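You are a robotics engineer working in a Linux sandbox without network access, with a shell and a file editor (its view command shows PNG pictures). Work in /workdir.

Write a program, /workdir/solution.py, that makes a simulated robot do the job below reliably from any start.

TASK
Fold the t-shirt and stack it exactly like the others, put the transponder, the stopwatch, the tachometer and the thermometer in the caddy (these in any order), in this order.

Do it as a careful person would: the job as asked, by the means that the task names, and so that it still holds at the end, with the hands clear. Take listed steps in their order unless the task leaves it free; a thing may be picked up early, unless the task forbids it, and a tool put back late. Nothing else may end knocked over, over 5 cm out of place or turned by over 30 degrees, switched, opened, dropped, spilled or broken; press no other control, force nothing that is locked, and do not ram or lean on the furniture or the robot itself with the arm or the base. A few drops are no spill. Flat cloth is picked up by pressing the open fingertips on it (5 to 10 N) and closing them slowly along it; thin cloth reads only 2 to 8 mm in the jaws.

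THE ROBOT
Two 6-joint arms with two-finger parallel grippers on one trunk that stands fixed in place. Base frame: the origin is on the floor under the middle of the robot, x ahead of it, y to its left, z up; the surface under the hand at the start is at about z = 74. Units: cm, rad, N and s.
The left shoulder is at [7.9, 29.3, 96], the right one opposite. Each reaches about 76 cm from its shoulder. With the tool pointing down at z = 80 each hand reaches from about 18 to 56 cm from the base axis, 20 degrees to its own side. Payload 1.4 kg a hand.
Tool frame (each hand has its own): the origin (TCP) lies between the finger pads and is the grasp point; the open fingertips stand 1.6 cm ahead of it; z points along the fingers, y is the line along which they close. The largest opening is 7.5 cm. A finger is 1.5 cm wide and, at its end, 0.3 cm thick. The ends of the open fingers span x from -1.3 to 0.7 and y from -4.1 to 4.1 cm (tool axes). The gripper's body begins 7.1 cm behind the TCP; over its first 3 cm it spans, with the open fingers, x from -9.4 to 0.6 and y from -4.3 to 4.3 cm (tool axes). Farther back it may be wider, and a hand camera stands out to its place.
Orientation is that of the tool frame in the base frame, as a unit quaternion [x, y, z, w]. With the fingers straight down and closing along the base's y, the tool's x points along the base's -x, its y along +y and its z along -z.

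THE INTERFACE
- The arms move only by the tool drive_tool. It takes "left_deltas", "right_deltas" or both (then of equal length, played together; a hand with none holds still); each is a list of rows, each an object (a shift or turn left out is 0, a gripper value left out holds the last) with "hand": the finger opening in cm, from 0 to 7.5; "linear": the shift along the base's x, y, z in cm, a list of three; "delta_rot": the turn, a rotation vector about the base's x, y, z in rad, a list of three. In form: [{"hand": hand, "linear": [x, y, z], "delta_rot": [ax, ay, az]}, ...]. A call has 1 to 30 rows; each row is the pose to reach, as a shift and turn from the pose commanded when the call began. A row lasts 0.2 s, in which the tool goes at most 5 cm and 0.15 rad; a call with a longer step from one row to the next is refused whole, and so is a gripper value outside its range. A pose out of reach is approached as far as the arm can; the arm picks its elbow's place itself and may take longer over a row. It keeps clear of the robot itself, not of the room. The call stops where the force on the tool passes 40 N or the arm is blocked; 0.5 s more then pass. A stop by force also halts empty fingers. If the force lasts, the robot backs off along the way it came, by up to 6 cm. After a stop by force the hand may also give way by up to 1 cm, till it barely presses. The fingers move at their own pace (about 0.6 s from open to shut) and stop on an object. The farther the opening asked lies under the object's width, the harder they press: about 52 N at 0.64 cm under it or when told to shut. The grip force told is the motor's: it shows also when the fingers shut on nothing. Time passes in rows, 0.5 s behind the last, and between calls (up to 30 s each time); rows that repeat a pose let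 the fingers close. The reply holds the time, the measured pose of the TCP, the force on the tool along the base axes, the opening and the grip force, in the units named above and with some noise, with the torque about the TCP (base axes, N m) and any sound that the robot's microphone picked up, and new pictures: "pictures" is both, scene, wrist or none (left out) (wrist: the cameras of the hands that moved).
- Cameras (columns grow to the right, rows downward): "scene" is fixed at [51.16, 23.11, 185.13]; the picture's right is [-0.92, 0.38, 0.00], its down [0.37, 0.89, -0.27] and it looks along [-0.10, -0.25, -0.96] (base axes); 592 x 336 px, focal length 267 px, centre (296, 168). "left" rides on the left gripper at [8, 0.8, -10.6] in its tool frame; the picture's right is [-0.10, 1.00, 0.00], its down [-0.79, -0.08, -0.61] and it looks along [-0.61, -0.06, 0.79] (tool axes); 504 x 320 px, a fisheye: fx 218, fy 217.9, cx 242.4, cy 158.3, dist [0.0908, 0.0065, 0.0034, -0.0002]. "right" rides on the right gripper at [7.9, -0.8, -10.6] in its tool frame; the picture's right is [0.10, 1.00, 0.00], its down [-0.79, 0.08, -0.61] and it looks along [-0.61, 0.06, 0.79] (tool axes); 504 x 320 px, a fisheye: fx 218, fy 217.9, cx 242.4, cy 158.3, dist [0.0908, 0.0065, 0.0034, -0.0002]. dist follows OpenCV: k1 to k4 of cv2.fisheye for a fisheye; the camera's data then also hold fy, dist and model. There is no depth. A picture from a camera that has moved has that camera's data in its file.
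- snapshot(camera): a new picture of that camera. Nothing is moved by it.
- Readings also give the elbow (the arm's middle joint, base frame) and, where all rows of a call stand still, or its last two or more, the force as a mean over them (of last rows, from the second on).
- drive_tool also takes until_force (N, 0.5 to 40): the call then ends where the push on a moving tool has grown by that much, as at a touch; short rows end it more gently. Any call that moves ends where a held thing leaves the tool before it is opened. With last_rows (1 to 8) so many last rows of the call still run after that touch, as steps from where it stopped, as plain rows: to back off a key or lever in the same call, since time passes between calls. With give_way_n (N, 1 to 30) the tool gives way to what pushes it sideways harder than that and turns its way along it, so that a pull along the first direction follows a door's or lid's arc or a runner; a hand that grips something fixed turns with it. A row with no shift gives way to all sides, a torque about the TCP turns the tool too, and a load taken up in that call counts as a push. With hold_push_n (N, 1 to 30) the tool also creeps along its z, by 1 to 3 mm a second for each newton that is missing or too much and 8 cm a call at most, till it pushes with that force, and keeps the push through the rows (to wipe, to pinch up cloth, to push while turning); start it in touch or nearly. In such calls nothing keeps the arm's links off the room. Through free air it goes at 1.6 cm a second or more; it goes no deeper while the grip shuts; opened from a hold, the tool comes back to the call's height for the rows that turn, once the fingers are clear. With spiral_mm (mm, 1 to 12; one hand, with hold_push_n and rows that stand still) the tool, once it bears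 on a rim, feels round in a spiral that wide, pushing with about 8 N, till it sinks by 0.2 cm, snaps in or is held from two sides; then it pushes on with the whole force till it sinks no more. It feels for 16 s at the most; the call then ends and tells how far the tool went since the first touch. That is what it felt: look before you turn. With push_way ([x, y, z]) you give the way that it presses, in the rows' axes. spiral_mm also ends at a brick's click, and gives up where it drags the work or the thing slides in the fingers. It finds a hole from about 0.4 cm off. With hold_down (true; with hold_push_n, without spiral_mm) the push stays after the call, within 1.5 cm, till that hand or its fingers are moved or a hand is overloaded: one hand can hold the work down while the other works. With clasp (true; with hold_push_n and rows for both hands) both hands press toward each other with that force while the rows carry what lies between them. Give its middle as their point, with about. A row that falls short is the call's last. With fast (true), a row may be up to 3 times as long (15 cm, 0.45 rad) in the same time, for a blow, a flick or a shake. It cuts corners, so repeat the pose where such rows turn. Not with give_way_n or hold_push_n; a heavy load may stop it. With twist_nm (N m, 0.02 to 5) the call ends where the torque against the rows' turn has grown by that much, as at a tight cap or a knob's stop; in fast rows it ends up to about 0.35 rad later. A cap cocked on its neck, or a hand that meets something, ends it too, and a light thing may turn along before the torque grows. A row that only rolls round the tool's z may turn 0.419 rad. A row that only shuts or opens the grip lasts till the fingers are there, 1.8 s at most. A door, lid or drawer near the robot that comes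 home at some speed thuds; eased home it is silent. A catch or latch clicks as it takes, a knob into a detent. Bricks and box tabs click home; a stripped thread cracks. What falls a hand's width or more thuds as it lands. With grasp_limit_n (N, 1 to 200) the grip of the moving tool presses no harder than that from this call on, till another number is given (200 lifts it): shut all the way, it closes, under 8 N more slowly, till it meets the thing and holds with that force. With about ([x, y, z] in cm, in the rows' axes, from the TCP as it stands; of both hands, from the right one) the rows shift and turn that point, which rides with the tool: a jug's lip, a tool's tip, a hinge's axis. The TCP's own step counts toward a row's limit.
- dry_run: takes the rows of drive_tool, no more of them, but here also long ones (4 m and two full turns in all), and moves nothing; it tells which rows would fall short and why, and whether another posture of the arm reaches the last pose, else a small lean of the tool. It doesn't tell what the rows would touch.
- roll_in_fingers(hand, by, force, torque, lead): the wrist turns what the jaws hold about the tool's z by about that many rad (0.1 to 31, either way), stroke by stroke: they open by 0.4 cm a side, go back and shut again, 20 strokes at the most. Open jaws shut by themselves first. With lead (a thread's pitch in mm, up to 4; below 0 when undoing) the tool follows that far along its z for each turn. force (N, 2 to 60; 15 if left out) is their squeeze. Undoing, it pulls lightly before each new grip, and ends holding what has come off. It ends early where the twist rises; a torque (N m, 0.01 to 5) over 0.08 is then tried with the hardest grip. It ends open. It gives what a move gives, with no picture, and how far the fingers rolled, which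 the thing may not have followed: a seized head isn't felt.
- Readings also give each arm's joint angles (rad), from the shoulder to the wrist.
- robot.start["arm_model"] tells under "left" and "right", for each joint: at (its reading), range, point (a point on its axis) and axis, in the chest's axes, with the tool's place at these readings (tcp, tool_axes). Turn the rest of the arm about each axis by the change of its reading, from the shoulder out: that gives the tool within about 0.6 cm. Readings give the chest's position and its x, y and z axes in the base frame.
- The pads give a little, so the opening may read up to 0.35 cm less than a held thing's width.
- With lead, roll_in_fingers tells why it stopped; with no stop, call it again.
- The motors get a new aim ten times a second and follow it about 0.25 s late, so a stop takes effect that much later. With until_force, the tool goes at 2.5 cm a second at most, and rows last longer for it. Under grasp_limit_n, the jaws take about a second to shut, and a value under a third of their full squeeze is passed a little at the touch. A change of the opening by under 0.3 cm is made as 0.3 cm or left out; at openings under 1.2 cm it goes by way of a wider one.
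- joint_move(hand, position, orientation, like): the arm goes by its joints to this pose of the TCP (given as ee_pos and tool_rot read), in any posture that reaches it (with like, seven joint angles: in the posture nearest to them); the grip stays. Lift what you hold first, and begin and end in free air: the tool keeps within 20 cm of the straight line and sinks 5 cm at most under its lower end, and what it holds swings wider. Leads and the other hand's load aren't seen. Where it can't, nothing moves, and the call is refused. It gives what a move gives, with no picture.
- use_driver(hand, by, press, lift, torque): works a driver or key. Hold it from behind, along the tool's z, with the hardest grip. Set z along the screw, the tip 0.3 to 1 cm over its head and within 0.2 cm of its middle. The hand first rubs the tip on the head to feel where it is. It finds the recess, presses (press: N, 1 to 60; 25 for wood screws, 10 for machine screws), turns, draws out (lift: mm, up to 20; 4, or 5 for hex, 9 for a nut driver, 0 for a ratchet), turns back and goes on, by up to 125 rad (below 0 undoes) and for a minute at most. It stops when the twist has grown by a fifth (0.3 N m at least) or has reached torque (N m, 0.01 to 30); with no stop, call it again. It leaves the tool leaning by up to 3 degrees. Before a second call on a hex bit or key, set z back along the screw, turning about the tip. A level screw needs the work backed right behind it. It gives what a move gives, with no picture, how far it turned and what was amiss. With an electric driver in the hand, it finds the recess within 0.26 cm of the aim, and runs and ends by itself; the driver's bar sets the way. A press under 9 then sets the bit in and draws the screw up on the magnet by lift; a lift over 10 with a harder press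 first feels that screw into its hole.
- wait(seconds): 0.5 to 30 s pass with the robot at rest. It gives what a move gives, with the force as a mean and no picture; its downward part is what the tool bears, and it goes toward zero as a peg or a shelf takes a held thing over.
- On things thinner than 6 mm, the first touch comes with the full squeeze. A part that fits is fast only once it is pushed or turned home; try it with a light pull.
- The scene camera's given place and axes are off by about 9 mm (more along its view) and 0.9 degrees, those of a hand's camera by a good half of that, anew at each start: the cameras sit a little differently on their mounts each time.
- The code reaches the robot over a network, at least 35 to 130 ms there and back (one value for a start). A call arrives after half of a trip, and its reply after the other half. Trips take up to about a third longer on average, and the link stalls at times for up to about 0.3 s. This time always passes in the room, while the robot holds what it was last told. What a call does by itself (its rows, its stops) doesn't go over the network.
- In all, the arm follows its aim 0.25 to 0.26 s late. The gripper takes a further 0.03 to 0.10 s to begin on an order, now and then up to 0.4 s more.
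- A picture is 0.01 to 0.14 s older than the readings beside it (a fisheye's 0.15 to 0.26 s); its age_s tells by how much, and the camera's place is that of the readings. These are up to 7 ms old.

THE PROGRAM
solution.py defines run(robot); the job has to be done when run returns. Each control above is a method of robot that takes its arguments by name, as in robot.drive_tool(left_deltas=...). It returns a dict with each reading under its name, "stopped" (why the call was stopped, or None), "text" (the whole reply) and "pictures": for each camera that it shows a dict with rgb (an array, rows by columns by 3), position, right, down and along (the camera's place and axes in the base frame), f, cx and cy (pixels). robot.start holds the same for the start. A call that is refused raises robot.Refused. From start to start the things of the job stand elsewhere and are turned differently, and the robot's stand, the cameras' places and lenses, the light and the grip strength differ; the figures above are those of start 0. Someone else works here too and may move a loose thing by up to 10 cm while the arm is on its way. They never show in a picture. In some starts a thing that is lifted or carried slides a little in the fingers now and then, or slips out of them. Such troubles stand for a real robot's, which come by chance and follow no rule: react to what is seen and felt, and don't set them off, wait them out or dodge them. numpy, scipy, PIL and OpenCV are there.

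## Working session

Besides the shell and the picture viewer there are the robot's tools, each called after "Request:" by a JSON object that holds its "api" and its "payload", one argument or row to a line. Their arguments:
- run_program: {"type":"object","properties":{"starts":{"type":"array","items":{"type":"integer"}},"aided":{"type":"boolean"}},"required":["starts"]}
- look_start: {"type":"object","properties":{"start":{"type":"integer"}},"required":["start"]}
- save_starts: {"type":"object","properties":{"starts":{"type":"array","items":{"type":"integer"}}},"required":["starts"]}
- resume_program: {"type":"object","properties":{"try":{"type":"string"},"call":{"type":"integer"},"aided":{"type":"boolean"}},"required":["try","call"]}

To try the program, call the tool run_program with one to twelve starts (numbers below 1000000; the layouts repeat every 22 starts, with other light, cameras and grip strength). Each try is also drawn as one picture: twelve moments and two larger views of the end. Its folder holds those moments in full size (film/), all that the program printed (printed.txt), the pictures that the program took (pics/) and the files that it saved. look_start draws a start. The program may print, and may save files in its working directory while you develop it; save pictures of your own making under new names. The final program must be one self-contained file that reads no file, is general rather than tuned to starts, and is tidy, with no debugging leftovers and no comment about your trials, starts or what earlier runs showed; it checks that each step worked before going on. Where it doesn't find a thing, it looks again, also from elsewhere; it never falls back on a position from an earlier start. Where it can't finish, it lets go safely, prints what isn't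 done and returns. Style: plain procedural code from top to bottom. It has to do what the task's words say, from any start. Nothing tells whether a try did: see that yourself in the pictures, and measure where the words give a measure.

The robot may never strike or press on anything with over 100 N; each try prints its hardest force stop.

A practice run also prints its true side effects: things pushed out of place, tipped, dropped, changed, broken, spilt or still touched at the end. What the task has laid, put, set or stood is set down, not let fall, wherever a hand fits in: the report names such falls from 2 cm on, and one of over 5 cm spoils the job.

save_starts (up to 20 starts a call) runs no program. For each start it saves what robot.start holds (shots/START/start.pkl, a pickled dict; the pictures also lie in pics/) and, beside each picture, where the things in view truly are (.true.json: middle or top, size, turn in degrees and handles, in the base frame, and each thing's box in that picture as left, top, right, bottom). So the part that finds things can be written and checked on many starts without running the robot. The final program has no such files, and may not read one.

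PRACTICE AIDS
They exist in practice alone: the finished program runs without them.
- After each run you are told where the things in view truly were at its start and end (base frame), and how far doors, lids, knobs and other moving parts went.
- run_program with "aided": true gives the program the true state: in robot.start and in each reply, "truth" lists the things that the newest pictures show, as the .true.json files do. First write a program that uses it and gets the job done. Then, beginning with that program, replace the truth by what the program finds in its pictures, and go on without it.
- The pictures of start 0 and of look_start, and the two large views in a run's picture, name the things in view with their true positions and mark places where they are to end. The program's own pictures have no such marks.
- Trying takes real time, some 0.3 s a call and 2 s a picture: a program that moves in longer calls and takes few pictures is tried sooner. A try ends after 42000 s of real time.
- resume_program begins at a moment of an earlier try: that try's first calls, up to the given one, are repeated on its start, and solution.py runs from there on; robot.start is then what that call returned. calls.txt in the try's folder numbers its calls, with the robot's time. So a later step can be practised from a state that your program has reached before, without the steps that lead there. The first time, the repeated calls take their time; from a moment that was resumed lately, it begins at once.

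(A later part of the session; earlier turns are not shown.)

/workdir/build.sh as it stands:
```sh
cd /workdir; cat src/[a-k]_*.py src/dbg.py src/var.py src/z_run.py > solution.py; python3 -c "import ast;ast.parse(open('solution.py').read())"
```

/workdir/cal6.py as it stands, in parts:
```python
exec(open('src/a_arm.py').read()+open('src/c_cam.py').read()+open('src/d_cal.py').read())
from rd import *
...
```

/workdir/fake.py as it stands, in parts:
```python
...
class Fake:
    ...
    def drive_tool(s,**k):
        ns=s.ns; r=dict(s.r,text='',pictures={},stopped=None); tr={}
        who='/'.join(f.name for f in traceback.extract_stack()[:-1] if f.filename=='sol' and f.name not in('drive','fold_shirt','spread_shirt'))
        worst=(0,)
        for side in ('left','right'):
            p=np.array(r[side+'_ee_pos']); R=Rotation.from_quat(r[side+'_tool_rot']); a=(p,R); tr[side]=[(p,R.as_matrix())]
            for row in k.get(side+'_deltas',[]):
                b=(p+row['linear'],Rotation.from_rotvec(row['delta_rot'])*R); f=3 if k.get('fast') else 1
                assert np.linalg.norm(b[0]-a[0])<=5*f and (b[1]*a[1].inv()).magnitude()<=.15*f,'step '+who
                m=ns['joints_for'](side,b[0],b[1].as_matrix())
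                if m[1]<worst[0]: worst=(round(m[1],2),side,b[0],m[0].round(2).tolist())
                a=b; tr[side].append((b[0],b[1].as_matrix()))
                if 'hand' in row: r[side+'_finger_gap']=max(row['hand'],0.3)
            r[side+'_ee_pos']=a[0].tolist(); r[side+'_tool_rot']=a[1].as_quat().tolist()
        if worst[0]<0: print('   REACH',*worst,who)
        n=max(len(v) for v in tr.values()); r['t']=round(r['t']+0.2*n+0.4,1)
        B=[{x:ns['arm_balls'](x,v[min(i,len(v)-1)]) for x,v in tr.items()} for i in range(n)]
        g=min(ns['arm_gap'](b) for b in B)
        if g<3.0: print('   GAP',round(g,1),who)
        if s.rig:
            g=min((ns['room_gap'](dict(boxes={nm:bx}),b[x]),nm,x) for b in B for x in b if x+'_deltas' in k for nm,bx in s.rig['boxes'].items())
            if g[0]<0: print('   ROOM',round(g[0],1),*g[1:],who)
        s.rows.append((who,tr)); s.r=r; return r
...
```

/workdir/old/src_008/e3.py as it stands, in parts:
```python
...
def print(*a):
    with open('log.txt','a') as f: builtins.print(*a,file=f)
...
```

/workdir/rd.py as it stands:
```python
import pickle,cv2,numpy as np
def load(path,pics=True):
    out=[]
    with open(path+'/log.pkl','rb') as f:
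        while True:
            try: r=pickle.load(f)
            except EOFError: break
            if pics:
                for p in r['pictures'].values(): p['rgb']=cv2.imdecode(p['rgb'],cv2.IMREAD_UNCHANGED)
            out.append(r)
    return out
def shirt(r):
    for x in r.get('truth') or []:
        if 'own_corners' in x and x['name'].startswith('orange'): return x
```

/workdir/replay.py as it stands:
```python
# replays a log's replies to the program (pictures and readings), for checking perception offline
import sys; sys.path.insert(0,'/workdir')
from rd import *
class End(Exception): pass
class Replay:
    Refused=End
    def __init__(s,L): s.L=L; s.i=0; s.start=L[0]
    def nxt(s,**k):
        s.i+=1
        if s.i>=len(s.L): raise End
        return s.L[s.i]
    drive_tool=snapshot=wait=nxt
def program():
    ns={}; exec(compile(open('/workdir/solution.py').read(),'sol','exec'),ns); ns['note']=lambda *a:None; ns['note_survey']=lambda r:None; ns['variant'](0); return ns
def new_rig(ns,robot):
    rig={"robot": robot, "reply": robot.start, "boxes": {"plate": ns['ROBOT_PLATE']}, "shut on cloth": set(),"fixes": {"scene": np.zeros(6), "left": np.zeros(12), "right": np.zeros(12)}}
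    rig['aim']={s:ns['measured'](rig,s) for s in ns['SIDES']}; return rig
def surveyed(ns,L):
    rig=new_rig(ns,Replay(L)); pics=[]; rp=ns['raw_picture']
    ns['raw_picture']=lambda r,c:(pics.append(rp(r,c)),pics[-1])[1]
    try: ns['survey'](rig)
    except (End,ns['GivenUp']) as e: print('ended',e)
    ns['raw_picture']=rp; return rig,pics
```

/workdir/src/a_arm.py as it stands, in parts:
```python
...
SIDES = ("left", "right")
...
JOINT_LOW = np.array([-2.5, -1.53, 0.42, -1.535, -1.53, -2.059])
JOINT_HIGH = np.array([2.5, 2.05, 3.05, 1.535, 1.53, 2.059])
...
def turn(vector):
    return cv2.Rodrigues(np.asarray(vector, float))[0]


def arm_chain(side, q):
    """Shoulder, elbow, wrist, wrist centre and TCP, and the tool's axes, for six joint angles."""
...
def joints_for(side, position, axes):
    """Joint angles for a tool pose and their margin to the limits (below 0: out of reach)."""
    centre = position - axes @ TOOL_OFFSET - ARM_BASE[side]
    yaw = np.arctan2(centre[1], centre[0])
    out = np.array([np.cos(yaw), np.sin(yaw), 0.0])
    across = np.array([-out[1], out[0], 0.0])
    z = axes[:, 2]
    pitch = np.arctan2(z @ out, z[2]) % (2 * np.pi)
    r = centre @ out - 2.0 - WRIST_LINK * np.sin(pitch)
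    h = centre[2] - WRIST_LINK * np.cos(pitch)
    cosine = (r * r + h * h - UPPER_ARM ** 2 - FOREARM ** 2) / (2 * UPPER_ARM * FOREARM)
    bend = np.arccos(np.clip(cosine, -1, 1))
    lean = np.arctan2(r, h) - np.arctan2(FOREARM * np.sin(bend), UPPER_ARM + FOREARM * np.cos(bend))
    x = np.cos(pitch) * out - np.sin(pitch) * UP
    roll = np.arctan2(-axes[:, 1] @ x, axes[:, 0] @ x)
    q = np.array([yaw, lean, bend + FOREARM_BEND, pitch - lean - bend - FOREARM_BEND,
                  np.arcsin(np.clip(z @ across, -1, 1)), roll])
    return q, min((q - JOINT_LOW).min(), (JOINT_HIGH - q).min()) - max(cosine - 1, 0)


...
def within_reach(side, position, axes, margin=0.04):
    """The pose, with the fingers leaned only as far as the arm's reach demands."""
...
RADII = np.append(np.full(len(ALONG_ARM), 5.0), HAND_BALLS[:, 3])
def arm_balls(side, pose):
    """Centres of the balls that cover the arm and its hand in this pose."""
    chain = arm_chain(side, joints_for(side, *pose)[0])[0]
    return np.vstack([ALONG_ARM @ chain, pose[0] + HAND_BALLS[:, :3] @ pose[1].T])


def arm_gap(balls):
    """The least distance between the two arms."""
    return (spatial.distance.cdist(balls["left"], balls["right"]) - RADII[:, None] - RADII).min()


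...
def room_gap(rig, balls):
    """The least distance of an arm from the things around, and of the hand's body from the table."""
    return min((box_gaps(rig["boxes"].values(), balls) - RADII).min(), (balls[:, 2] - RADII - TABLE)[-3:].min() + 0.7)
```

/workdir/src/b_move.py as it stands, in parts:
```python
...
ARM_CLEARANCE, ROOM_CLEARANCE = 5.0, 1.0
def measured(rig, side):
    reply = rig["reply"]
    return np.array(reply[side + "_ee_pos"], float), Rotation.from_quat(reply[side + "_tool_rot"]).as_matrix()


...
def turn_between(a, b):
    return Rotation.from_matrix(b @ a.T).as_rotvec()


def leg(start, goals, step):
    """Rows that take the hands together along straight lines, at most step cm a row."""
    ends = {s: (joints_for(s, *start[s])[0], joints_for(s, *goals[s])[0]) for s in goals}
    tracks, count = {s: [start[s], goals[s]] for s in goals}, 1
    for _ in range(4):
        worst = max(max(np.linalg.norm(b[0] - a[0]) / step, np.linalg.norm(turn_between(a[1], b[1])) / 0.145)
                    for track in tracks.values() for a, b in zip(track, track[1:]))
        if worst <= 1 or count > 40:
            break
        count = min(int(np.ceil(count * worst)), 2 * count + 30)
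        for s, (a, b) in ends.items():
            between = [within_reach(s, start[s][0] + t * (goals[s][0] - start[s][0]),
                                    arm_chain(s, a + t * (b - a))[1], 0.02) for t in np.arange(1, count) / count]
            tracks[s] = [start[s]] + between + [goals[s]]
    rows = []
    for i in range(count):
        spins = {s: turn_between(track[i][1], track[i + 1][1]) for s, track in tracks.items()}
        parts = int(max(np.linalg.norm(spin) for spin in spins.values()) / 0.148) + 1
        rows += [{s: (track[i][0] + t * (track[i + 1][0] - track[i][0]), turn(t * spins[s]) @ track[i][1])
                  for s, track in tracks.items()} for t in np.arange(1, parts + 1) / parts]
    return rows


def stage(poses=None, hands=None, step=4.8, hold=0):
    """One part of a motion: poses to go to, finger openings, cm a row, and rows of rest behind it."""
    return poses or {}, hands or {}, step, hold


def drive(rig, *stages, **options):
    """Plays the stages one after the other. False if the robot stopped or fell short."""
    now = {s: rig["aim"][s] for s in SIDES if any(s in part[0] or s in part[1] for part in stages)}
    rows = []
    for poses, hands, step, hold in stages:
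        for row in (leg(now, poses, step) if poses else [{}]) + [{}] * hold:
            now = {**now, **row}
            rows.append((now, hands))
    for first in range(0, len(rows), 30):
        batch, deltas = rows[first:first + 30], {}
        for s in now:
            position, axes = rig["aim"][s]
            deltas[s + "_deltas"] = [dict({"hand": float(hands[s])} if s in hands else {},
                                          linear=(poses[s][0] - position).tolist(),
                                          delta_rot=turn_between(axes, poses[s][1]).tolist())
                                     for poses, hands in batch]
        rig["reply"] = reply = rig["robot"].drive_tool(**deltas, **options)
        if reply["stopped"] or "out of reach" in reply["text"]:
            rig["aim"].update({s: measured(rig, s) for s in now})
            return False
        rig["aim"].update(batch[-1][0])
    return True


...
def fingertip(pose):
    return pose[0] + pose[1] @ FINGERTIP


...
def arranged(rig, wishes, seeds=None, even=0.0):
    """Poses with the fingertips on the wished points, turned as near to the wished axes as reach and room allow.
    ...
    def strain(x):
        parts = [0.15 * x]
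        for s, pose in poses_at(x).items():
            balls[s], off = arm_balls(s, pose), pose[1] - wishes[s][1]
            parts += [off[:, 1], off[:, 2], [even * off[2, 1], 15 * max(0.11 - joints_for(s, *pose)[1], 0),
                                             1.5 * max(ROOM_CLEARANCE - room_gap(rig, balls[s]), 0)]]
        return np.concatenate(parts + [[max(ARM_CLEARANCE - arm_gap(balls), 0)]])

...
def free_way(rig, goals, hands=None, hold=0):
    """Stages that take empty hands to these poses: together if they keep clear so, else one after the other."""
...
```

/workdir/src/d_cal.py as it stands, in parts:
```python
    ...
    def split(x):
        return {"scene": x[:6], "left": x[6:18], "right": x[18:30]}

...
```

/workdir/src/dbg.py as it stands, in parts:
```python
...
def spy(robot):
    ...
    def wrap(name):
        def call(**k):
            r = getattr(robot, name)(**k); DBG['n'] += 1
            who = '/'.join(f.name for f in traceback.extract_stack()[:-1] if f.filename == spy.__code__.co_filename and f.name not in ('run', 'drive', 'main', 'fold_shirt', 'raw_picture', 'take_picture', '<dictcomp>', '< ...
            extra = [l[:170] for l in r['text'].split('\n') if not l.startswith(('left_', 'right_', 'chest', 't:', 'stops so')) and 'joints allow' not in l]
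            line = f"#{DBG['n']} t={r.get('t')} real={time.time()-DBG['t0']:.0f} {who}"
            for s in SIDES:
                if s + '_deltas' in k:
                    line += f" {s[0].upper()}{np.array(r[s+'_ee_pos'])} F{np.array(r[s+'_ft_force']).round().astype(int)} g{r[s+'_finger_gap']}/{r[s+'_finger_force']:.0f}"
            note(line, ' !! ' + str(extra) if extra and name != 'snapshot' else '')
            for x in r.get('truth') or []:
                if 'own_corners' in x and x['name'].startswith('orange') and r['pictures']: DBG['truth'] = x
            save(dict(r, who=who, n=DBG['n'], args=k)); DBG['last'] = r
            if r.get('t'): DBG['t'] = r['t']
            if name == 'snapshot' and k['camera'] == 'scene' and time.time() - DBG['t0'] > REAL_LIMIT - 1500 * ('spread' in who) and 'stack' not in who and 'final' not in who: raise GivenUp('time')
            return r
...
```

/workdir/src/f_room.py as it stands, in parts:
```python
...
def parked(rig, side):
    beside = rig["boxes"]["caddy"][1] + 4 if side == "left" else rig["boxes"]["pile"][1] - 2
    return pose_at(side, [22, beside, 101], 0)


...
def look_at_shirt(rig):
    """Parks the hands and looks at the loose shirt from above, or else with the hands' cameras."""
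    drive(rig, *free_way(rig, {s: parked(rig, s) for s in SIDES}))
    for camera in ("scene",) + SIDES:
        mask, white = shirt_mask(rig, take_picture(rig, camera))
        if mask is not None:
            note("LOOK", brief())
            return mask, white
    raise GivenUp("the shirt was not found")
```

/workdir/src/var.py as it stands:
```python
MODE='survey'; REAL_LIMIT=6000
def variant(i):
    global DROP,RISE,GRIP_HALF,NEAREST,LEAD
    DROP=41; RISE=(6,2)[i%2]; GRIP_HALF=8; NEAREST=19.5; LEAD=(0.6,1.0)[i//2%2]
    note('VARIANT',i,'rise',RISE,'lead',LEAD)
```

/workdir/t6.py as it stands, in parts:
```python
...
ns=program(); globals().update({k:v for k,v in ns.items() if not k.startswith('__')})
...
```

```bash
cd /workdir && python3 t6.py 0 1 2 3 5 6 7 8 9 10 11 12 13 14 15 16 17 18 19 20 21 2>&1 | cut -c1-150
```

```text
-- 0 middle 3.1
   ROOM -2.3 transponder left lay_by_side/pinch
   ROOM -2.3 transponder left lay_by_side/glide
   ROOM -0.9 beyond the things left fold_hem/fold_over/pinch
   ROOM -0.9 beyond the things left fold_hem/fold_over/glide
   GAP 0.3 stack_packet/pinch
   sim 112.8 cpu 4.9
-- 1 middle -2.8
   ROOM -1.7 beyond the things left lay_by_side/pinch
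   ROOM -1.7 beyond the things left lay_by_side/glide
   ROOM -0.3 thermometer left fold_side/fold_over/pinch
   ROOM -0.0 caddy left fold_side/fold_over/pinch
   GAP 2.3 fold_hem/fold_over/pinch
   GAP 0.6 stack_packet/pinch
   ROOM -0.3 beyond the things right stack_packet/pinch
   ROOM -0.3 beyond the things right stack_packet/glide
   sim 115.0 cpu 5.3
-- 2 middle 0.7
   ROOM -0.4 beyond the things right lay_by_side/pinch
   ROOM -0.4 beyond the things right lay_by_side/glide
   ROOM -0.4 pile right fold_side/fold_over/pinch
   GAP 2.0 fold_hem/fold_over/pinch
   GAP 1.6 stack_packet/pinch
   sim 114.4 cpu 5.5
-- 3 middle 5.6
   ROOM -0.5 beyond the things right lay_by_side/pinch
   ROOM -0.5 beyond the things right lay_by_side/glide
   ROOM -0.8 pile right fold_side/fold_over/pinch
   ROOM -0.8 pile right fold_side/fold_over/glide
   GAP 1.5 fold_hem/fold_over/pinch
   GAP 1.8 stack_packet/pinch
   sim 117.2 cpu 5.2
-- 5 middle 6.0
   ROOM -1.4 beyond the things right lay_by_side/pinch
   ROOM -1.4 beyond the things right lay_by_side/glide
   ROOM -0.9 pile right fold_side/fold_over/pinch
   ROOM -0.8 pile right fold_side/fold_over/glide
   ROOM -1.2 plate right fold_hem/fold_over/pinch
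   ROOM -0.5 beyond the things right fold_hem/fold_over/glide
   GAP 0.1 stack_packet/pinch
   ROOM -0.5 pile left stack_packet/pinch
   sim 120.8 cpu 5.4
-- 6 middle 0.9
   ROOM -0.2 beyond the things left lay_by_side/pinch
   ROOM -0.2 beyond the things left lay_by_side/glide
   ROOM -0.0 caddy left fold_side/fold_over/pinch
   GAP 1.1 stack_packet/pinch
   REACH -0.08 left [ 39.7 -28.6  81.3] [-0.92, 1.47, 0.34, 0.78, -0.33, -2.14] stack_packet/glide
   REACH -0.08 left [ 39.7 -28.6  81.3] [-0.92, 1.47, 0.34, 0.78, -0.33, -2.14] stack_packet/let_go
   sim 123.6 cpu 5.4
-- 7 middle 5.9
   ROOM -4.0 beyond the things left lay_by_side/pinch
   ROOM -4.0 beyond the things left lay_by_side/glide
   ROOM -1.4 thermometer left fold_side/fold_over/pinch
   ROOM -1.4 thermometer left fold_side/fold_over/glide
   ROOM -0.8 pile right fold_side/fold_over/pinch
   ROOM -0.6 pile right fold_side/fold_over/glide
   GAP 1.2 fold_hem/fold_over/pinch
   ROOM -0.7 beyond the things left stack_packet/pinch
   ROOM -0.7 beyond the things left stack_packet/glide
   sim 120.6 cpu 5.7
-- 8 middle -4.1
   ROOM -0.6 beyond the things right lay_by_side/pinch
   ROOM -0.6 beyond the things right lay_by_side/glide
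   ROOM -0.7 caddy left fold_side/fold_over/pinch
   ROOM -0.7 caddy left fold_side/fold_over/glide
   GAP 2.0 fold_hem/fold_over/pinch
   GAP 1.6 stack_packet/pinch
   REACH -0.08 left [ 36.1 -32.6  81. ] [-0.95, 1.56, 0.34, 0.5, -0.55, -2.14] stack_packet/glide
   REACH -0.08 left [ 36.1 -32.6  81. ] [-0.95, 1.56, 0.34, 0.5, -0.55, -2.14] stack_packet/let_go
   sim 117.8 cpu 5.2
-- 9 middle 5.5
   ROOM -0.8 pile right fold_side/fold_over/pinch
   ROOM -0.8 pile right fold_side/fold_over/glide
   GAP 2.1 fold_hem/fold_over/pinch
   GAP 1.1 stack_packet/pinch
   GAP 2.9 stack_packet/glide
   sim 114.0 cpu 5.3
-- 10 middle 14.0
   ROOM -2.8 basket left lay_by_side/pinch
   ROOM -2.8 basket left lay_by_side/glide
   ROOM -0.3 thermometer left lay_by_side/glide
   ROOM -0.3 thermometer left lay_by_side/let_go
   ROOM -2.8 thermometer left fold_side/fold_over/pinch
   ROOM -2.8 thermometer left fold_side/fold_over/glide
   ROOM -0.9 pile right fold_side/fold_over/pinch
   ROOM -0.9 pile right fold_side/fold_over/glide
   GAP 0.3 fold_hem/fold_over/pinch
   ROOM -2.5 thermometer left fold_hem/fold_over/pinch
   ROOM -1.6 thermometer left fold_hem/fold_over/glide
   sim 119.2 cpu 5.8
-- 11 middle -2.8
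   GAP 1.9 lay_by_side/pinch
   ROOM -2.8 beyond the things right lay_by_side/pinch
   GAP 1.6 lay_by_side/glide
   ROOM -2.8 beyond the things right lay_by_side/glide
   ROOM -2.4 transponder left fold_side/fold_over/pinch
   ROOM -2.4 transponder left fold_side/fold_over/glide
   ROOM -0.5 pile right fold_side/fold_over/pinch
   ROOM -1.1 transponder left fold_hem/fold_over/pinch
   ROOM -1.1 transponder left fold_hem/fold_over/glide
   GAP 1.5 stack_packet/pinch
   sim 117.4 cpu 5.1
-- 12 middle 2.5
   ROOM -1.1 beyond the things left lay_by_side/pinch
   ROOM -1.1 beyond the things left lay_by_side/glide
   ROOM -0.3 plate right lay_by_side/let_go
   ROOM -0.8 caddy left fold_side/fold_over/pinch
   ROOM -0.8 beyond the things left fold_hem/fold_over/pinch
   ROOM -0.8 beyond the things left fold_hem/fold_over/glide
   GAP 1.6 stack_packet/pinch
   ROOM -1.8 thermometer left stack_packet/pinch
   ROOM -1.8 thermometer left stack_packet/glide
   sim 119.8 cpu 5.1
-- 13 middle -3.1
   ROOM -0.1 beyond the things right lay_by_side/pinch
   GAP 1.8 lay_by_side/pinch
   ROOM -1.4 beyond the things right lay_by_side/pinch
   GAP 1.8 lay_by_side/glide
   ROOM -1.4 beyond the things right lay_by_side/glide
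   GAP 2.0 fold_hem/fold_over/pinch
   GAP 1.4 stack_packet/pinch
   sim 116.2 cpu 4.7
-- 14 middle -4.4
   ROOM -0.7 transponder left lay_by_side/pinch
   ROOM -0.6 beyond the things left lay_by_side/glide
   ROOM -0.1 transponder left lay_by_side/glide
   ROOM -0.1 transponder left lay_by_side/let_go
   ROOM -1.4 beyond the things left fold_side/fold_over/pinch
   ROOM -1.8 transponder left fold_side/fold_over/glide
   ROOM -0.9 transponder left fold_hem/fold_over/pinch
   ROOM -0.9 transponder left fold_hem/fold_over/glide
   GAP 1.1 stack_packet/pinch
   sim 115.4 cpu 3.4
-- 15 middle 0.6
   ROOM -1.8 beyond the things right lay_by_side/pinch
   ROOM -1.8 beyond the things right lay_by_side/glide
   ROOM -0.3 caddy left fold_side/fold_over/pinch
   GAP 2.4 fold_hem/fold_over/pinch
   GAP 0.6 stack_packet/pinch
   GAP 2.9 stack_packet/glide
   sim 117.0 cpu 4.9
-- 16 middle 6.9
   ROOM -1.7 beyond the things right lay_by_side/pinch
   ROOM -1.7 beyond the things right lay_by_side/glide
   ROOM -0.5 caddy left fold_side/fold_over/pinch
   GAP 2.4 fold_hem/fold_over/pinch
   ROOM -0.3 pile left fold_hem/fold_over/pinch
   GAP 1.0 stack_packet/pinch
   REACH -0.12 right [ 22.  -39.  103.3] [-0.49, -0.22, 1.79, 1.66, 0.23, -1.5] stack_packet/glide
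   REACH -0.12 right [ 22.  -39.  103.3] [-0.49, -0.22, 1.79, 1.66, 0.23, -1.5] stack_packet
   REACH -0.04 right [ 21.8 -39.  103. ] [-0.48, -0.31, 1.87, 1.58, 0.22, -1.49] stack_packet/glide
   sim 121.0 cpu 5.8
-- 17 middle -1.6
   ROOM -1.8 transponder left lay_by_side/pinch
   ROOM -1.8 transponder left lay_by_side/glide
   ROOM -0.2 thermometer left lay_by_side/glide
   ROOM -0.2 thermometer left lay_by_side/let_go
   ROOM -1.9 thermometer left fold_side/fold_over/pinch
   ROOM -1.9 thermometer left fold_side/fold_over/glide
   GAP -0.0 fold_hem/fold_over/pinch
   ROOM -1.2 thermometer left fold_hem/fold_over/pinch
   ROOM -0.1 thermometer left fold_hem/fold_over/glide
   GAP 1.1 stack_packet/pinch
   sim 110.6 cpu 5.2
-- 18 middle 8.3
   ROOM -1.5 beyond the things left lay_by_side/pinch
   ROOM -1.2 beyond the things left lay_by_side/glide
   GAP 2.3 fold_hem/fold_over/pinch
   ROOM -0.2 pile left fold_hem/fold_over/pinch
   GAP -1.4 stack_packet/pinch
   ROOM -0.6 beyond the things right stack_packet/pinch
   ROOM -0.6 beyond the things right stack_packet/glide
   sim 113.0 cpu 5.0
-- 19 middle 5.6
   ROOM -1.3 beyond the things left lay_by_side/pinch
   ROOM -1.3 beyond the things left lay_by_side/glide
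   ROOM -0.2 plate right lay_by_side/let_go
   ROOM -0.9 beyond the things left fold_hem/fold_over/pinch
   ROOM -0.9 beyond the things left fold_hem/fold_over/glide
   GAP 0.7 stack_packet/pinch
   sim 115.8 cpu 4.7
-- 20 middle -4.3
   ROOM -0.2 beyond the things right lay_by_side/pinch
   ROOM -0.2 beyond the things right lay_by_side/glide
   ROOM -0.7 caddy left fold_side/fold_over/pinch
   ROOM -0.7 caddy left fold_side/fold_over/glide
   GAP 2.9 fold_hem/fold_over/pinch
   GAP 1.6 stack_packet/pinch
   REACH -0.01 left [ 36.5 -33.3  81. ] [-0.96, 1.53, 0.41, 0.41, -0.48, -2.07] stack_packet/glide
   REACH -0.01 left [ 36.5 -33.3  81. ] [-0.96, 1.53, 0.41, 0.41, -0.48, -2.07] stack_packet/let_go
   sim 120.0 cpu 4.8
-- 21 middle -3.1
   ROOM -0.6 beyond the things left lay_by_side/pinch
   ROOM -0.6 beyond the things left lay_by_side/glide
   ROOM -0.3 pile right fold_side/fold_over/pinch
   ROOM -1.0 beyond the things right fold_hem/fold_over/pinch
   ROOM -1.0 beyond the things right fold_hem/fold_over/glide
   GAP 1.1 stack_packet/pinch
   sim 118.0 cpu 4.8
```

```bash
cd /workdir && python3 - <<'EOF'
import re
s=open('fake.py').read()
s=s.replace("if g<3.0: print('   GAP',round(g,1),who)","if g<3.0: print('   GAP',round(g,1),who,[round(ns['arm_gap'](b)) for b in B])")
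s=s.replace("if g[0]<0: print('   ROOM'","if g[0]<-1: print('   ROOM'")
open('fake.py','w').write(s)
EOF
python3 t6.py 4 5 17 18 2>&1 | cut -c1-250; grep -h '!!' runs/00[5-8]*/log.txt | sed 's/.*!!//' | sed 's/[0-9.]\+/N/g' | cut -c1-260 | sort | uniq -c | sort -rn | head -20
```

```text
-- 4 middle -4.4
   ROOM -1.3 thermometer left lay_by_side/pinch
   GAP 0.7 fold_hem/fold_over/pinch [49, 49, 49, 50, 46, 41, 36, 31, 27, 22, 18, 15, 12, 8, 5, 1, 2, 2, 3, 3, 4, 4, 4, 4, 4, 4, 4, 4]
   GAP 0.6 stack_packet/pinch [49, 51, 49, 45, 40, 36, 31, 27, 22, 18, 14, 10, 5, 1, 2, 3, 3, 4, 4, 5, 5, 4, 4, 4, 4, 4, 4]
   sim 117.2 cpu 4.9
-- 5 middle 6.0
   ROOM -1.4 beyond the things right lay_by_side/pinch
   ROOM -1.4 beyond the things right lay_by_side/glide
   ROOM -1.2 plate right fold_hem/fold_over/pinch
   GAP 0.1 stack_packet/pinch [50, 49, 49, 49, 50, 46, 42, 38, 34, 30, 27, 24, 21, 19, 16, 14, 12, 10, 8, 6, 4, 2, 0, 1, 2, 3, 3, 4, 4, 4, 5]
   sim 120.8 cpu 5.1
-- 17 middle -1.6
   ROOM -1.8 transponder left lay_by_side/pinch
   ROOM -1.8 transponder left lay_by_side/glide
   ROOM -1.9 thermometer left fold_side/fold_over/pinch
   ROOM -1.9 thermometer left fold_side/fold_over/glide
   GAP -0.0 fold_hem/fold_over/pinch [48, 49, 50, 46, 40, 35, 30, 25, 21, 17, 14, 11, 8, 4, 0, 2, 5, 5, 6, 6, 7, 7, 6, 6, 5, 5, 5]
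   ROOM -1.2 thermometer left fold_hem/fold_over/pinch
   GAP 1.1 stack_packet/pinch [48, 49, 49, 45, 41, 35, 30, 25, 20, 16, 12, 8, 5, 3, 2, 1, 2, 3, 3, 3, 3, 3, 3, 3, 4, 4, 4, 5, 5]
   sim 110.6 cpu 5.2
-- 18 middle 8.3
   ROOM -1.5 beyond the things left lay_by_side/pinch
   ROOM -1.2 beyond the things left lay_by_side/glide
   GAP 2.3 fold_hem/fold_over/pinch [50, 49, 49, 48, 42, 37, 32, 27, 23, 19, 15, 12, 10, 6, 2, 3, 4, 4, 4, 4, 4, 4, 4, 4, 4, 4, 4]
   GAP -1.4 stack_packet/pinch [50, 48, 44, 39, 34, 29, 25, 21, 17, 13, 9, 5, 2, -1, 1, 3, 3, 4, 4, 5, 5, 5, 5, 5, 5, 4, 4]
   sim 113.0 cpu 5.2
      6  ['stopped in row N (left hand): the force on the tool passed its limit at N N (the readings are from after the stop); the commanded pose is now the measured one']
      4  ['right hand out of reach, approached as far as the arm can: row N (row N: the arm would meet the other arm; short by N cm and N rad)']
      2  ['stopped in row N (right hand): the force on the tool passed its limit at N N (the readings are from after the stop); the commanded pose is now the measured one']
      2  ['right hand out of reach, approached as far as the arm can: row N (row N: joint N at its end (N is at the shoulder); short by N cm and N rad)']
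      2  ['left hand out of reach, approached as far as the arm can: row N (row N: the arm would meet the other arm; short by N cm and N rad)']
      1  ['stopped in row N (left hand): the held thing left the tool; the commanded pose is now the measured one']
      1  ['stopped in row N (left hand): the arm was blocked; the commanded pose is now the measured one']
      1  ['left hand out of reach, approached as far as the arm can: row N (row N: the arm would meet the other arm; short by N cm and N rad)', 'right hand out of reach, approached as far as the arm can: row N (row N: the arm would meet the other arm; short by N cm an
      1  ["right hand out of reach, approached as far as the arm can: row N (row N: the arm can't take that pose from this posture; short by N cm and N rad)"]
```

```bash
cd /workdir && cat > gapchk.py <<'EOF'
from replay import *
import glob
ns=program(); globals().update({k:v for k,v in ns.items() if not k.startswith('__')})
ok=[]
for d in sorted(glob.glob('runs/00[5-8]*')):
    for r in load(d,False):
        if 'left_ee_pos' in r and 'right_ee_pos' in r:
            rig=dict(reply=r); B={s:arm_balls(s,measured(rig,s)) for s in SIDES}; g=arm_gap(B)
            D=spatial.distance.cdist(B['left'],B['right'])-RADII[:,None]-RADII; ij=np.unravel_index(D.argmin(),D.shape)
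            if 'other arm' in r.get('text',''): print(d,r['n'],round(g,1),ij,[l[60:200] for l in r['text'].split('\n') if 'other arm' in l])
            else: ok.append((round(g,1),ij))
print(sorted(ok)[:15])
EOF
python3 gapchk.py
```

```text
runs/007_start20 20 3.2 (19, 13) ['ow 6 (row 6: the arm would meet the other arm; short by 2.7 cm and 0.0 rad)']
runs/007_start7 44 3.2 (16, 16) ['ow 12 (row 12: the arm would meet the other arm; short by 1.6 cm and 0.035 rad)']
runs/007_start7 45 2.9 (13, 13) ['ow 1 (row 1: the arm would meet the other arm; short by 1.9 cm and 0.0 rad)']
runs/007_start7 47 2.8 (13, 13) ['ow 1 (row 1: the arm would meet the other arm; short by 1.6 cm and 0.017 rad)']
runs/007_start8 34 3.1 (8, 13) ['w 11 (row 11: the arm would meet the other arm; short by 2.9 cm and 0.105 rad)', 'ow 11 (row 11: the arm would meet the other arm; short by 2.3 cm and 0.035 rad)']
runs/007_start8 35 3.1 (8, 13) ['w 1 (row 1: the arm would meet the other arm; short by 1.1 cm and 0.0 rad)']
runs/007_start8 37 2.6 (8, 13) ['w 1 (row 1: the arm would meet the other arm; short by 1.3 cm and 0.017 rad)']
[(2.1, (16, 19)), (2.8, (13, 13)), (3.1, (8, 13)), (4.0, (16, 16)), (4.1, (16, 16)), (4.2, (16, 16)), (4.2, (19, 16)), (4.4, (16, 16)), (4.5, (16, 16)), (4.8, (16, 16)), (4.9, (19, 16)), (5.0, (15, 16)), (5.0, (16, 16)), (5.1, (16, 16)), (5.3, (16, 16))]
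```

```bash
cd /workdir && cat > /tmp/g2.py <<'EOF'
import sys; sys.path.insert(0,'/workdir')
from rd import *
import glob
np.set_printoptions(precision=1,suppress=True)
for d in sorted(glob.glob('runs/00[5-8]*')):
    L=load(d,False); prev=None
    for r in L:
        if 'out of reach' in r.get('text',''):
            a=r['args']; s='left' if 'left hand out' in r['text'] else 'right'; rows=a[s+'_deltas']
            print(d[5:],r['n'],'rows',len(rows),'dt',round(r['t']-prev['t'],1),'stopped',r['stopped'],'last',np.array(rows[-1]['linear']),'went',np.array(r[s+'_ee_pos'])-prev[s+'_ee_pos'],[l[50:400] for l in r['text'].split('\n') if 'out of reach' in l or 'command' in l])
        if r.get('t'): prev=r
EOF
python3 /tmp/g2.py
```

```text
Traceback (most recent call last):
  File "/tmp/g2.py", line 8, in <module>
    if 'out of reach' in r.get('text',''):
                         ^^^^^
AttributeError: 'list' object has no attribute 'get'
```

```bash
cd /workdir && ls /tmp/*.py; cp /tmp/g2.py g2.py; python3 g2.py
```

```text
/tmp/g2.pyTraceback (most recent call last):
  File "/workdir/g2.py", line 8, in <module>
    if 'out of reach' in r.get('text',''):
                         ^^^^^
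AttributeError: 'list' object has no attribute 'get'
```

```bash
cd /workdir && rm /tmp/g2.py; cat g2.py | head -8; python3 - <<'EOF'
from rd import *
import glob
for d in sorted(glob.glob('runs/00[5-8]*')):
    L=load(d,False); print(d,len(L),set(type(r).__name__ for r in L),end=' | ')
EOF
```

```text
import sys; sys.path.insert(0,'/workdir')
from rd import *
import glob
np.set_printoptions(precision=1,suppress=True)
for d in sorted(glob.glob('runs/00[5-8]*')):
    L=load(d,False); prev=None
    for r in L:
        if 'out of reach' in r.get('text',''):
runs/005_start1 1 {'list'} | runs/005_start2 1 {'list'} | runs/005_start3 1 {'list'} | runs/005_start4 1 {'list'} | runs/005_start5 1 {'list'} | runs/005_start6 1 {'list'} | runs/006_start1 1 {'list'} | runs/006_start10 1 {'list'} | runs/006_start13 1 {'list'} | runs/006_start2 1 {'list'} | runs/006_start5 1 {'list'} | runs/006_start6 1 {'list'} | runs/007_start11 42 {'dict'} | runs/007_start12 48 {'dict'} | runs/007_start14 49 {'dict'} | runs/007_start15 42 {'dict'} | runs/007_start16 43 {'dict'} | runs/007_start17 41 {'dict'} | runs/007_start18 44 {'dict'} | runs/007_start19 50 {'dict'} | runs/007_start20 23 {'dict'} | runs/007_start7 58 {'dict'} | runs/007_start8 50 {'dict'} | runs/007_start9 37 {'dict'} | runs/008_start0 21 {'dict'} | runs/008_start1 44 {'dict'} | runs/008_start10 46 {'dict'} | runs/008_start11 50 {'dict'} | runs/008_start2 25 {'dict'} | runs/008_start3 19 {'dict'} | runs/008_start4 24 {'dict'} | runs/008_start5 18 {'dict'} | runs/008_start6 21 {'dict'} | runs/008_start7 26 {'dict'} | runs/008_start8 43 {'dict'} | runs/008_start9 20 {'dict'} | 
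```

```bash
cd /workdir && sed -i 's/00\[5-8\]/00[78]/' g2.py; python3 g2.py; python3 - <<'EOF'
from rd import *
L=load('runs/007_start8',False)
print(L[34]['text'][:1500])
import glob,collections,re
C=collections.Counter()
for d in glob.glob('runs/00[789]*'):
    for r in load(d,False):
        for l in r.get('text','').split('\n'):
            if 'joints allow' in l or l.startswith('stops so'): C[re.sub('[0-9.]+','N',l)[:200]]+=1
print(C.most_common(6))
EOF
```

```text
007_start20 20 rows 8 dt 2.1 stopped None last [  8.8  14.6 -11.2] went [  6.4  13.4 -10.1] ['arm can: row 6 (row 6: the arm would meet the other arm; short by 2.7 cm and 0.0 rad)']
007_start7 44 rows 16 dt 4.3 stopped None last [ 26.6  46.2 -17.4] went [26.  44.8 -9.7] ['arm can: row 12 (row 12: the arm would meet the other arm; short by 1.6 cm and 0.035 rad)']
007_start7 45 rows 8 dt 1.0 stopped None last [  0.8   1.7 -13.7] went [-0.   0.  -0.3] ['arm can: row 1 (row 1: the arm would meet the other arm; short by 1.9 cm and 0.0 rad)']
007_start7 47 rows 2 dt 0.9 stopped None last [ 0.8  1.7 -3.9] went [ 0.2  0.2 -0.2] ['arm can: row 1 (row 1: the arm would meet the other arm; short by 1.6 cm and 0.017 rad)']
007_start8 34 rows 15 dt 3.6 stopped None last [ 40.2 -19.4 -17.4] went [ 37.8 -17.9  -8.8] ['rm can: row 11 (row 11: the arm would meet the other arm; short by 2.9 cm and 0.105 rad)', 'arm can: row 11 (row 11: the arm would meet the other arm; short by 2.3 cm and 0.035 rad)']
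007_start8 35 rows 9 dt 0.9 stopped None last [  2.5  -1.5 -14.6] went [ 0.3 -0.2 -1.4] ['rm can: row 1 (row 1: the arm would meet the other arm; short by 1.1 cm and 0.0 rad)']
007_start8 37 rows 2 dt 0.9 stopped None last [ 2.3 -1.3 -3.7] went [ 0.5 -0.3 -0.4] ['rm can: row 1 (row 1: the arm would meet the other arm; short by 1.3 cm and 0.017 rad)']
007_start8 45 rows 30 dt 4.6 stopped None last [ 5.3  0.1 -1.6] went [ 4.   0.  -0.8] ['arm can: row 20 (row 20: joint 6 at its end (1 is at the shoulder); short by 0.0 cm and 0.105 rad)']
007_start8 47 rows 30 dt 0.8 stopped None last [-38.3 -10.2 -16.5] went [ 0.   0.1 -0.1] ['arm can: row 1 (row 1: joint 6 at its end (1 is at the shoulder); short by 3.5 cm and 0.0 rad)']
008_start8 39 rows 4 dt 2.0 stopped None last [-0.2  2.  12. ] went [-0.6  1.8  5.9] ["arm can: row 3 (row 3: the arm can't take that pose from this posture; short by 1.2 cm and 0.017 rad)"]
t: 60.6
left_ee_pos: [61.63, 13.08, 88.72]
left_tool_rot: [0.505, 0.775, -0.211, 0.317]
left_ft_force: [-5.6, 1.0, 0.3]
left_wrist_torque: [0.04, 0.01, 0.06]
left_finger_gap: 4.05
left_finger_force: 0.0
left_joint angles: [0.171, 1.009, 0.0, 0.801, 0.838, 0.942, -0.819]
left_elbow: [30.01, 25.89, 110.09]
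left hand out of reach, approached as far as the arm can: row 11 (row 11: the arm would meet the other arm; short by 2.9 cm and 0.105 rad)
right_ee_pos: [37.01, 13.92, 88.25]
right_tool_rot: [-0.226, 0.953, 0.047, 0.195]
right_ft_force: [3.5, 3.9, 1.2]
right_wrist_torque: [-0.02, 0.0, 0.0]
right_finger_gap: 3.98
right_finger_force: 0.1
right_joint angles: [0.977, 0.972, 0.0, 0.785, 1.026, 1.761, 0.476]
right_elbow: [19.3, -10.29, 110.9]
right hand out of reach, approached as far as the arm can: row 11 (row 11: the arm would meet the other arm; short by 2.3 cm and 0.035 rad)
left joints allow a turn about the tool's z of: [1.222, 0.0]
right joints allow a turn about the tool's z of: [1.571, 0.0]
chest position: [0.01, 0.0, 95.98]
chest axes: [[1.0, 0.0, 0.0], [0.0, 1.0, 0.0], [0.0, 0.0, 1.0]]
[("left joints allow a turn about the tool's z of: [N, -N]", 568), ("right joints allow a turn about the tool's z of: [N, -N]", 545), ('stops so far: N, the hardest at N N', 50), ("right joints allow a turn about the tool's z of: [N, N]", 19), ("left joints allow a turn about the tool's z of: [N, N]", 5), ('stops so far: N', 1)]
```

```bash
cd /workdir && python3 - <<'EOF'
def sub(f,a,b):
    s=open(f).read(); assert s.count(a)==1,(f,a); open(f,'w').write(s.replace(a,b))
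sub('src/a_arm.py',"    bend = np.arccos(np.clip(cosine, -1, 1))\n","    bend = np.arccos(np.clip(cosine, -1, 1)) - 5 * max(cosine - 1, 0)\n")
sub('src/a_arm.py',"(JOINT_HIGH - q).min()) - max(cosine - 1, 0)","(JOINT_HIGH - q).min())")
s=open('src/b_move.py').read()
a=s.index('def leg('); b=s.index('def stage(')
s=s[:a]+'''def leg(start, goals, step):
    """Poses that take the hands together along straight lines, at most step cm at a time."""
    ends = {s: (joints_for(s, *start[s])[0], joints_for(s, *goals[s])[0]) for s in goals}
    track = [goals]
    for _ in range(4):
        worst = max(max(np.linalg.norm(b[s][0] - a[s][0]) / step, np.linalg.norm(turn_between(a[s][1], b[s][1])) / 0.145)
                    for a, b in zip([start] + track, track) for s in goals)
        if worst <= 1 or len(track) > 40:
            break
        count = min(int(np.ceil(len(track) * worst)), 2 * len(track) + 30)
        track = [{s: within_reach(s, start[s][0] + t * (goals[s][0] - start[s][0]), arm_chain(s, a + t * (b - a))[1], 0.02)
                  for s, (a, b) in ends.items()} for t in np.arange(1, count) / count] + [goals]
    return track


def rows_to(rig, start, poses):
    """The rows of one short step, with the hands leaned aside where the arms would meet or a joint would end."""
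    if (arm_gap({s: arm_balls(s, pose) for s, pose in {**rig["aim"], **poses}.items()}) < 3.9
            or min(joints_for(s, *poses[s])[1] for s in poses) < 0.01):
        poses = arranged(rig, {s: (fingertip(poses[s]), poses[s][1]) for s in poses}, start)[0]
    moves = {s: (poses[s][0] - start[s][0], turn_between(start[s][1], poses[s][1])) for s in poses}
    count = int(max(max(np.linalg.norm(shift) / 4.95, np.linalg.norm(spin) / 0.148) for shift, spin in moves.values())) + 1
    return [{s: (start[s][0] + t * shift, turn(t * spin) @ start[s][1]) for s, (shift, spin) in moves.items()}
            for t in np.arange(1, count + 1) / count]


'''+s[b:]
s=s.replace('''        for row in (leg(now, poses, step) if poses else [{}]) + [{}] * hold:
            now = {**now, **row}
            rows.append((now, hands))
''','''        for goals in leg(now, poses, step) if poses else []:
            rows += [(row, hands) for row in rows_to(rig, now, {**now, **goals})]
            now = rows[-1][0]
        rows += [(now, hands)] * (hold + (not poses))
''')
s=s.replace('''            parts += [off[:, 1], off[:, 2], [even * off[2, 1], 15 * max(0.11 - joints_for(s, *pose)[1], 0),
                                             1.5 * max(ROOM_CLEARANCE - room_gap(rig, balls[s]), 0)]]
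''','''            q = joints_for(s, *pose)[0]
            parts += [off[:, 1], off[:, 2], 15 * (q - np.clip(q, JOINT_LOW + 0.11, JOINT_HIGH - 0.11)),
                      [even * off[2, 1], 1.5 * max(ROOM_CLEARANCE - room_gap(rig, balls[s]), 0)]]
''')
s=s.replace("[[max(ARM_CLEARANCE - arm_gap(balls), 0)]]","[[1.5 * max(ARM_CLEARANCE - arm_gap(balls), 0)]]")
s=s.replace('''            rig["aim"].update({s: measured(rig, s) for s in now})
''','''            rig["aim"].update({s: measured(rig, s) for s in now})
            rig["aim unsure"] = True
''')
open('src/b_move.py','w').write(s)
sub('src/f_room.py','''    drive(rig, *free_way(rig, {s: parked(rig, s) for s in SIDES}))
    for camera''','''    if drive(rig, *free_way(rig, {s: parked(rig, s) for s in SIDES})) and rig.pop("aim unsure", False):
        rig["aim"] = {s: measured(rig, s) for s in SIDES}
    for camera''')
EOF
cat > sub.py <<'EOF'
def sub(f,a,b):
    f='/workdir/src/'+f; s=open(f).read(); assert s.count(a)==1,(f,s.count(a),a); open(f,'w').write(s.replace(a,b))
def fn(f,name,new):
    import re
    f='/workdir/src/'+f; s=open(f).read(); m=re.search(r'^def '+name+r'\(.*?(?=^\S|\Z)',s,re.S|re.M); assert m,name
    open(f,'w').write(s[:m.start()]+(new.strip('\n')+'\n\n\n' if new else '')+s[m.end():])
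EOF
sed -i 's/if g<3.0: print/if g<3.6: print/' fake.py; sh build.sh; python3 t6.py 0 1 2 3 4 5 6 7 8 9 10 11 12 13 14 15 16 17 18 19 20 21 2>&1 | grep -v 'glide$' | cut -c1-200
```

```text
-- 0 middle 3.1
   ROOM -2.3 transponder left lay_by_side/pinch
   ROOM -1.1 beyond the things left fold_hem/fold_over/pinch
   GAP 2.8 stack_packet/pinch [48, 50, 49, 45, 41, 37, 33, 29, 25, 21, 17, 13, 9, 6, 4, 3, 5, 5, 5, 5, 5, 5, 5, 5, 5, 5, 4, 4, 4]
   sim 114.0 cpu 6.0
-- 1 middle -2.8
   ROOM -1.7 beyond the things left lay_by_side/pinch
   sim 114.4 cpu 5.9
-- 2 middle 0.7
   sim 118.4 cpu 6.3
-- 3 middle 5.6
   sim 114.6 cpu 5.6
-- 4 middle -4.4
   ROOM -1.3 thermometer left lay_by_side/pinch
   sim 118.4 cpu 6.2
-- 5 middle 6.0
   ROOM -1.4 beyond the things right lay_by_side/pinch
   sim 119.4 cpu 5.7
-- 6 middle 0.9
   sim 123.2 cpu 5.2
-- 7 middle 5.9
   ROOM -1.3 beyond the things right lay_by_side/pinch
   ROOM -1.1 thermometer left fold_side/fold_over/pinch
   sim 128.8 cpu 5.7
-- 8 middle -4.1
   sim 118.0 cpu 5.0
-- 9 middle 5.5
   sim 118.2 cpu 5.1
-- 10 middle 14.0
   ROOM -2.8 basket left lay_by_side/pinch
   ROOM -2.8 thermometer left fold_side/fold_over/pinch
   ROOM -2.4 thermometer left fold_hem/fold_over/pinch
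   sim 118.8 cpu 5.4
-- 11 middle -2.8
   ROOM -2.4 transponder left fold_side/fold_over/pinch
   ROOM -1.2 transponder left fold_hem/fold_over/pinch
   sim 124.4 cpu 5.8
-- 12 middle 2.5
   ROOM -1.1 beyond the things left lay_by_side/pinch
   ROOM -3.2 thermometer left stack_packet/pinch
   sim 118.0 cpu 5.7
-- 13 middle -3.1
   sim 121.2 cpu 5.8
-- 14 middle -4.4
   ROOM -1.6 beyond the things left fold_side/fold_over/pinch
   sim 121.2 cpu 5.2
-- 15 middle 0.6
   ROOM -1.8 beyond the things right lay_by_side/pinch
   sim 117.4 cpu 5.7
-- 16 middle 6.9
   ROOM -1.7 beyond the things right lay_by_side/pinch
   ROOM -1.0 beyond the things left fold_hem/fold_over/pinch
   GAP 3.1 stack_packet/pinch [50, 50, 47, 43, 38, 34, 30, 25, 21, 18, 14, 11, 6, 5, 3, 5, 5, 5, 5, 5, 5, 5, 5, 5, 5, 5, 4, 4]
   sim 120.2 cpu 5.7
-- 17 middle -1.6
   ROOM -1.8 transponder left lay_by_side/pinch
   ROOM -1.8 thermometer left fold_side/fold_over/pinch
   sim 114.6 cpu 5.3
-- 18 middle 8.3
   ROOM -1.5 beyond the things left lay_by_side/pinch
   ROOM -1.1 beyond the things left fold_hem/fold_over/pinch
   sim 116.4 cpu 5.0
-- 19 middle 5.6
   ROOM -1.3 beyond the things left lay_by_side/pinch
   GAP 2.9 stack_packet/pinch [50, 51, 49, 45, 40, 36, 32, 27, 23, 19, 15, 11, 7, 5, 3, 5, 5, 5, 5, 5, 5, 5, 5, 5, 4, 4, 4, 4]
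   sim 116.0 cpu 5.0
-- 20 middle -4.3
   sim 117.6 cpu 5.6
-- 21 middle -3.1
   sim 125.0 cpu 6.1
```

```bash
cd /workdir && python3 - <<'EOF'
from sub import *
fn('b_move.py','rows_to','''
def rows_to(rig, start, poses, split=True):
    """The rows of one short step, with the hands leaned aside where the arms would meet or a joint would end."""
    if (arm_gap({s: arm_balls(s, pose) for s, pose in {**rig["aim"], **poses}.items()}) < 3.9
            or min(joints_for(s, *poses[s])[1] for s in poses) < 0.01):
        poses = arranged(rig, {s: (fingertip(poses[s]), poses[s][1]) for s in poses}, start)[0]
    moves = {s: (poses[s][0] - start[s][0], turn_between(start[s][1], poses[s][1])) for s in poses}
    count = int(max(max(np.linalg.norm(shift) / 4.95, np.linalg.norm(spin) / 0.148) for shift, spin in moves.values())) + 1
    rows = [start]
    for t in np.arange(1, count + 1) / count:
        row = {s: (start[s][0] + t * shift, turn(t * spin) @ start[s][1]) for s, (shift, spin) in moves.items()}
        rows += rows_to(rig, rows[-1], row, False) if split and t < 1 else [row]
    return rows[1:]
''')
EOF
sed -i "s/MODE='survey'/MODE='full'/" src/var.py; sh build.sh; (python3 t6.py 0 1 2 3 4 5 6 7 8 9 10 > v/a.txt 2>&1 & python3 t6.py 11 12 13 14 15 16 17 18 19 20 21 > v/b.txt 2>&1; wait); cat v/a.txt v/b.txt | grep -v 'ROOM\|^--' | cut -c1-200
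```

```text
   GAP 2.8 stack_packet/pinch [48, 50, 49, 45, 41, 37, 33, 29, 25, 21, 17, 13, 9, 6, 4, 3, 5, 5, 5, 5, 5, 5, 5, 5, 5, 5, 4, 4, 4]
   sim 114.0 cpu 6.4
   sim 114.4 cpu 5.9
   sim 118.4 cpu 6.4
   sim 114.6 cpu 4.8
   sim 118.4 cpu 5.3
   sim 119.4 cpu 3.7
   sim 123.2 cpu 4.2
   sim 128.8 cpu 4.2
   sim 118.0 cpu 3.9
   sim 118.2 cpu 5.8
   sim 118.8 cpu 6.7
   sim 124.4 cpu 7.3
   sim 118.0 cpu 6.2
   sim 121.2 cpu 7.0
   sim 121.2 cpu 6.1
   sim 117.4 cpu 5.8
   GAP 3.1 stack_packet/pinch [50, 50, 47, 43, 38, 34, 30, 25, 21, 18, 14, 11, 6, 5, 3, 5, 5, 5, 5, 5, 5, 5, 5, 5, 5, 5, 4, 4]
   sim 120.2 cpu 5.8
   sim 114.6 cpu 5.3
   sim 116.4 cpu 5.8
   GAP 2.9 stack_packet/pinch [50, 51, 49, 45, 40, 36, 32, 27, 23, 19, 15, 11, 7, 5, 3, 5, 5, 5, 5, 5, 5, 5, 5, 5, 4, 4, 4, 4]
   sim 116.0 cpu 5.7
   sim 117.6 cpu 5.6
   sim 125.0 cpu 6.2
```

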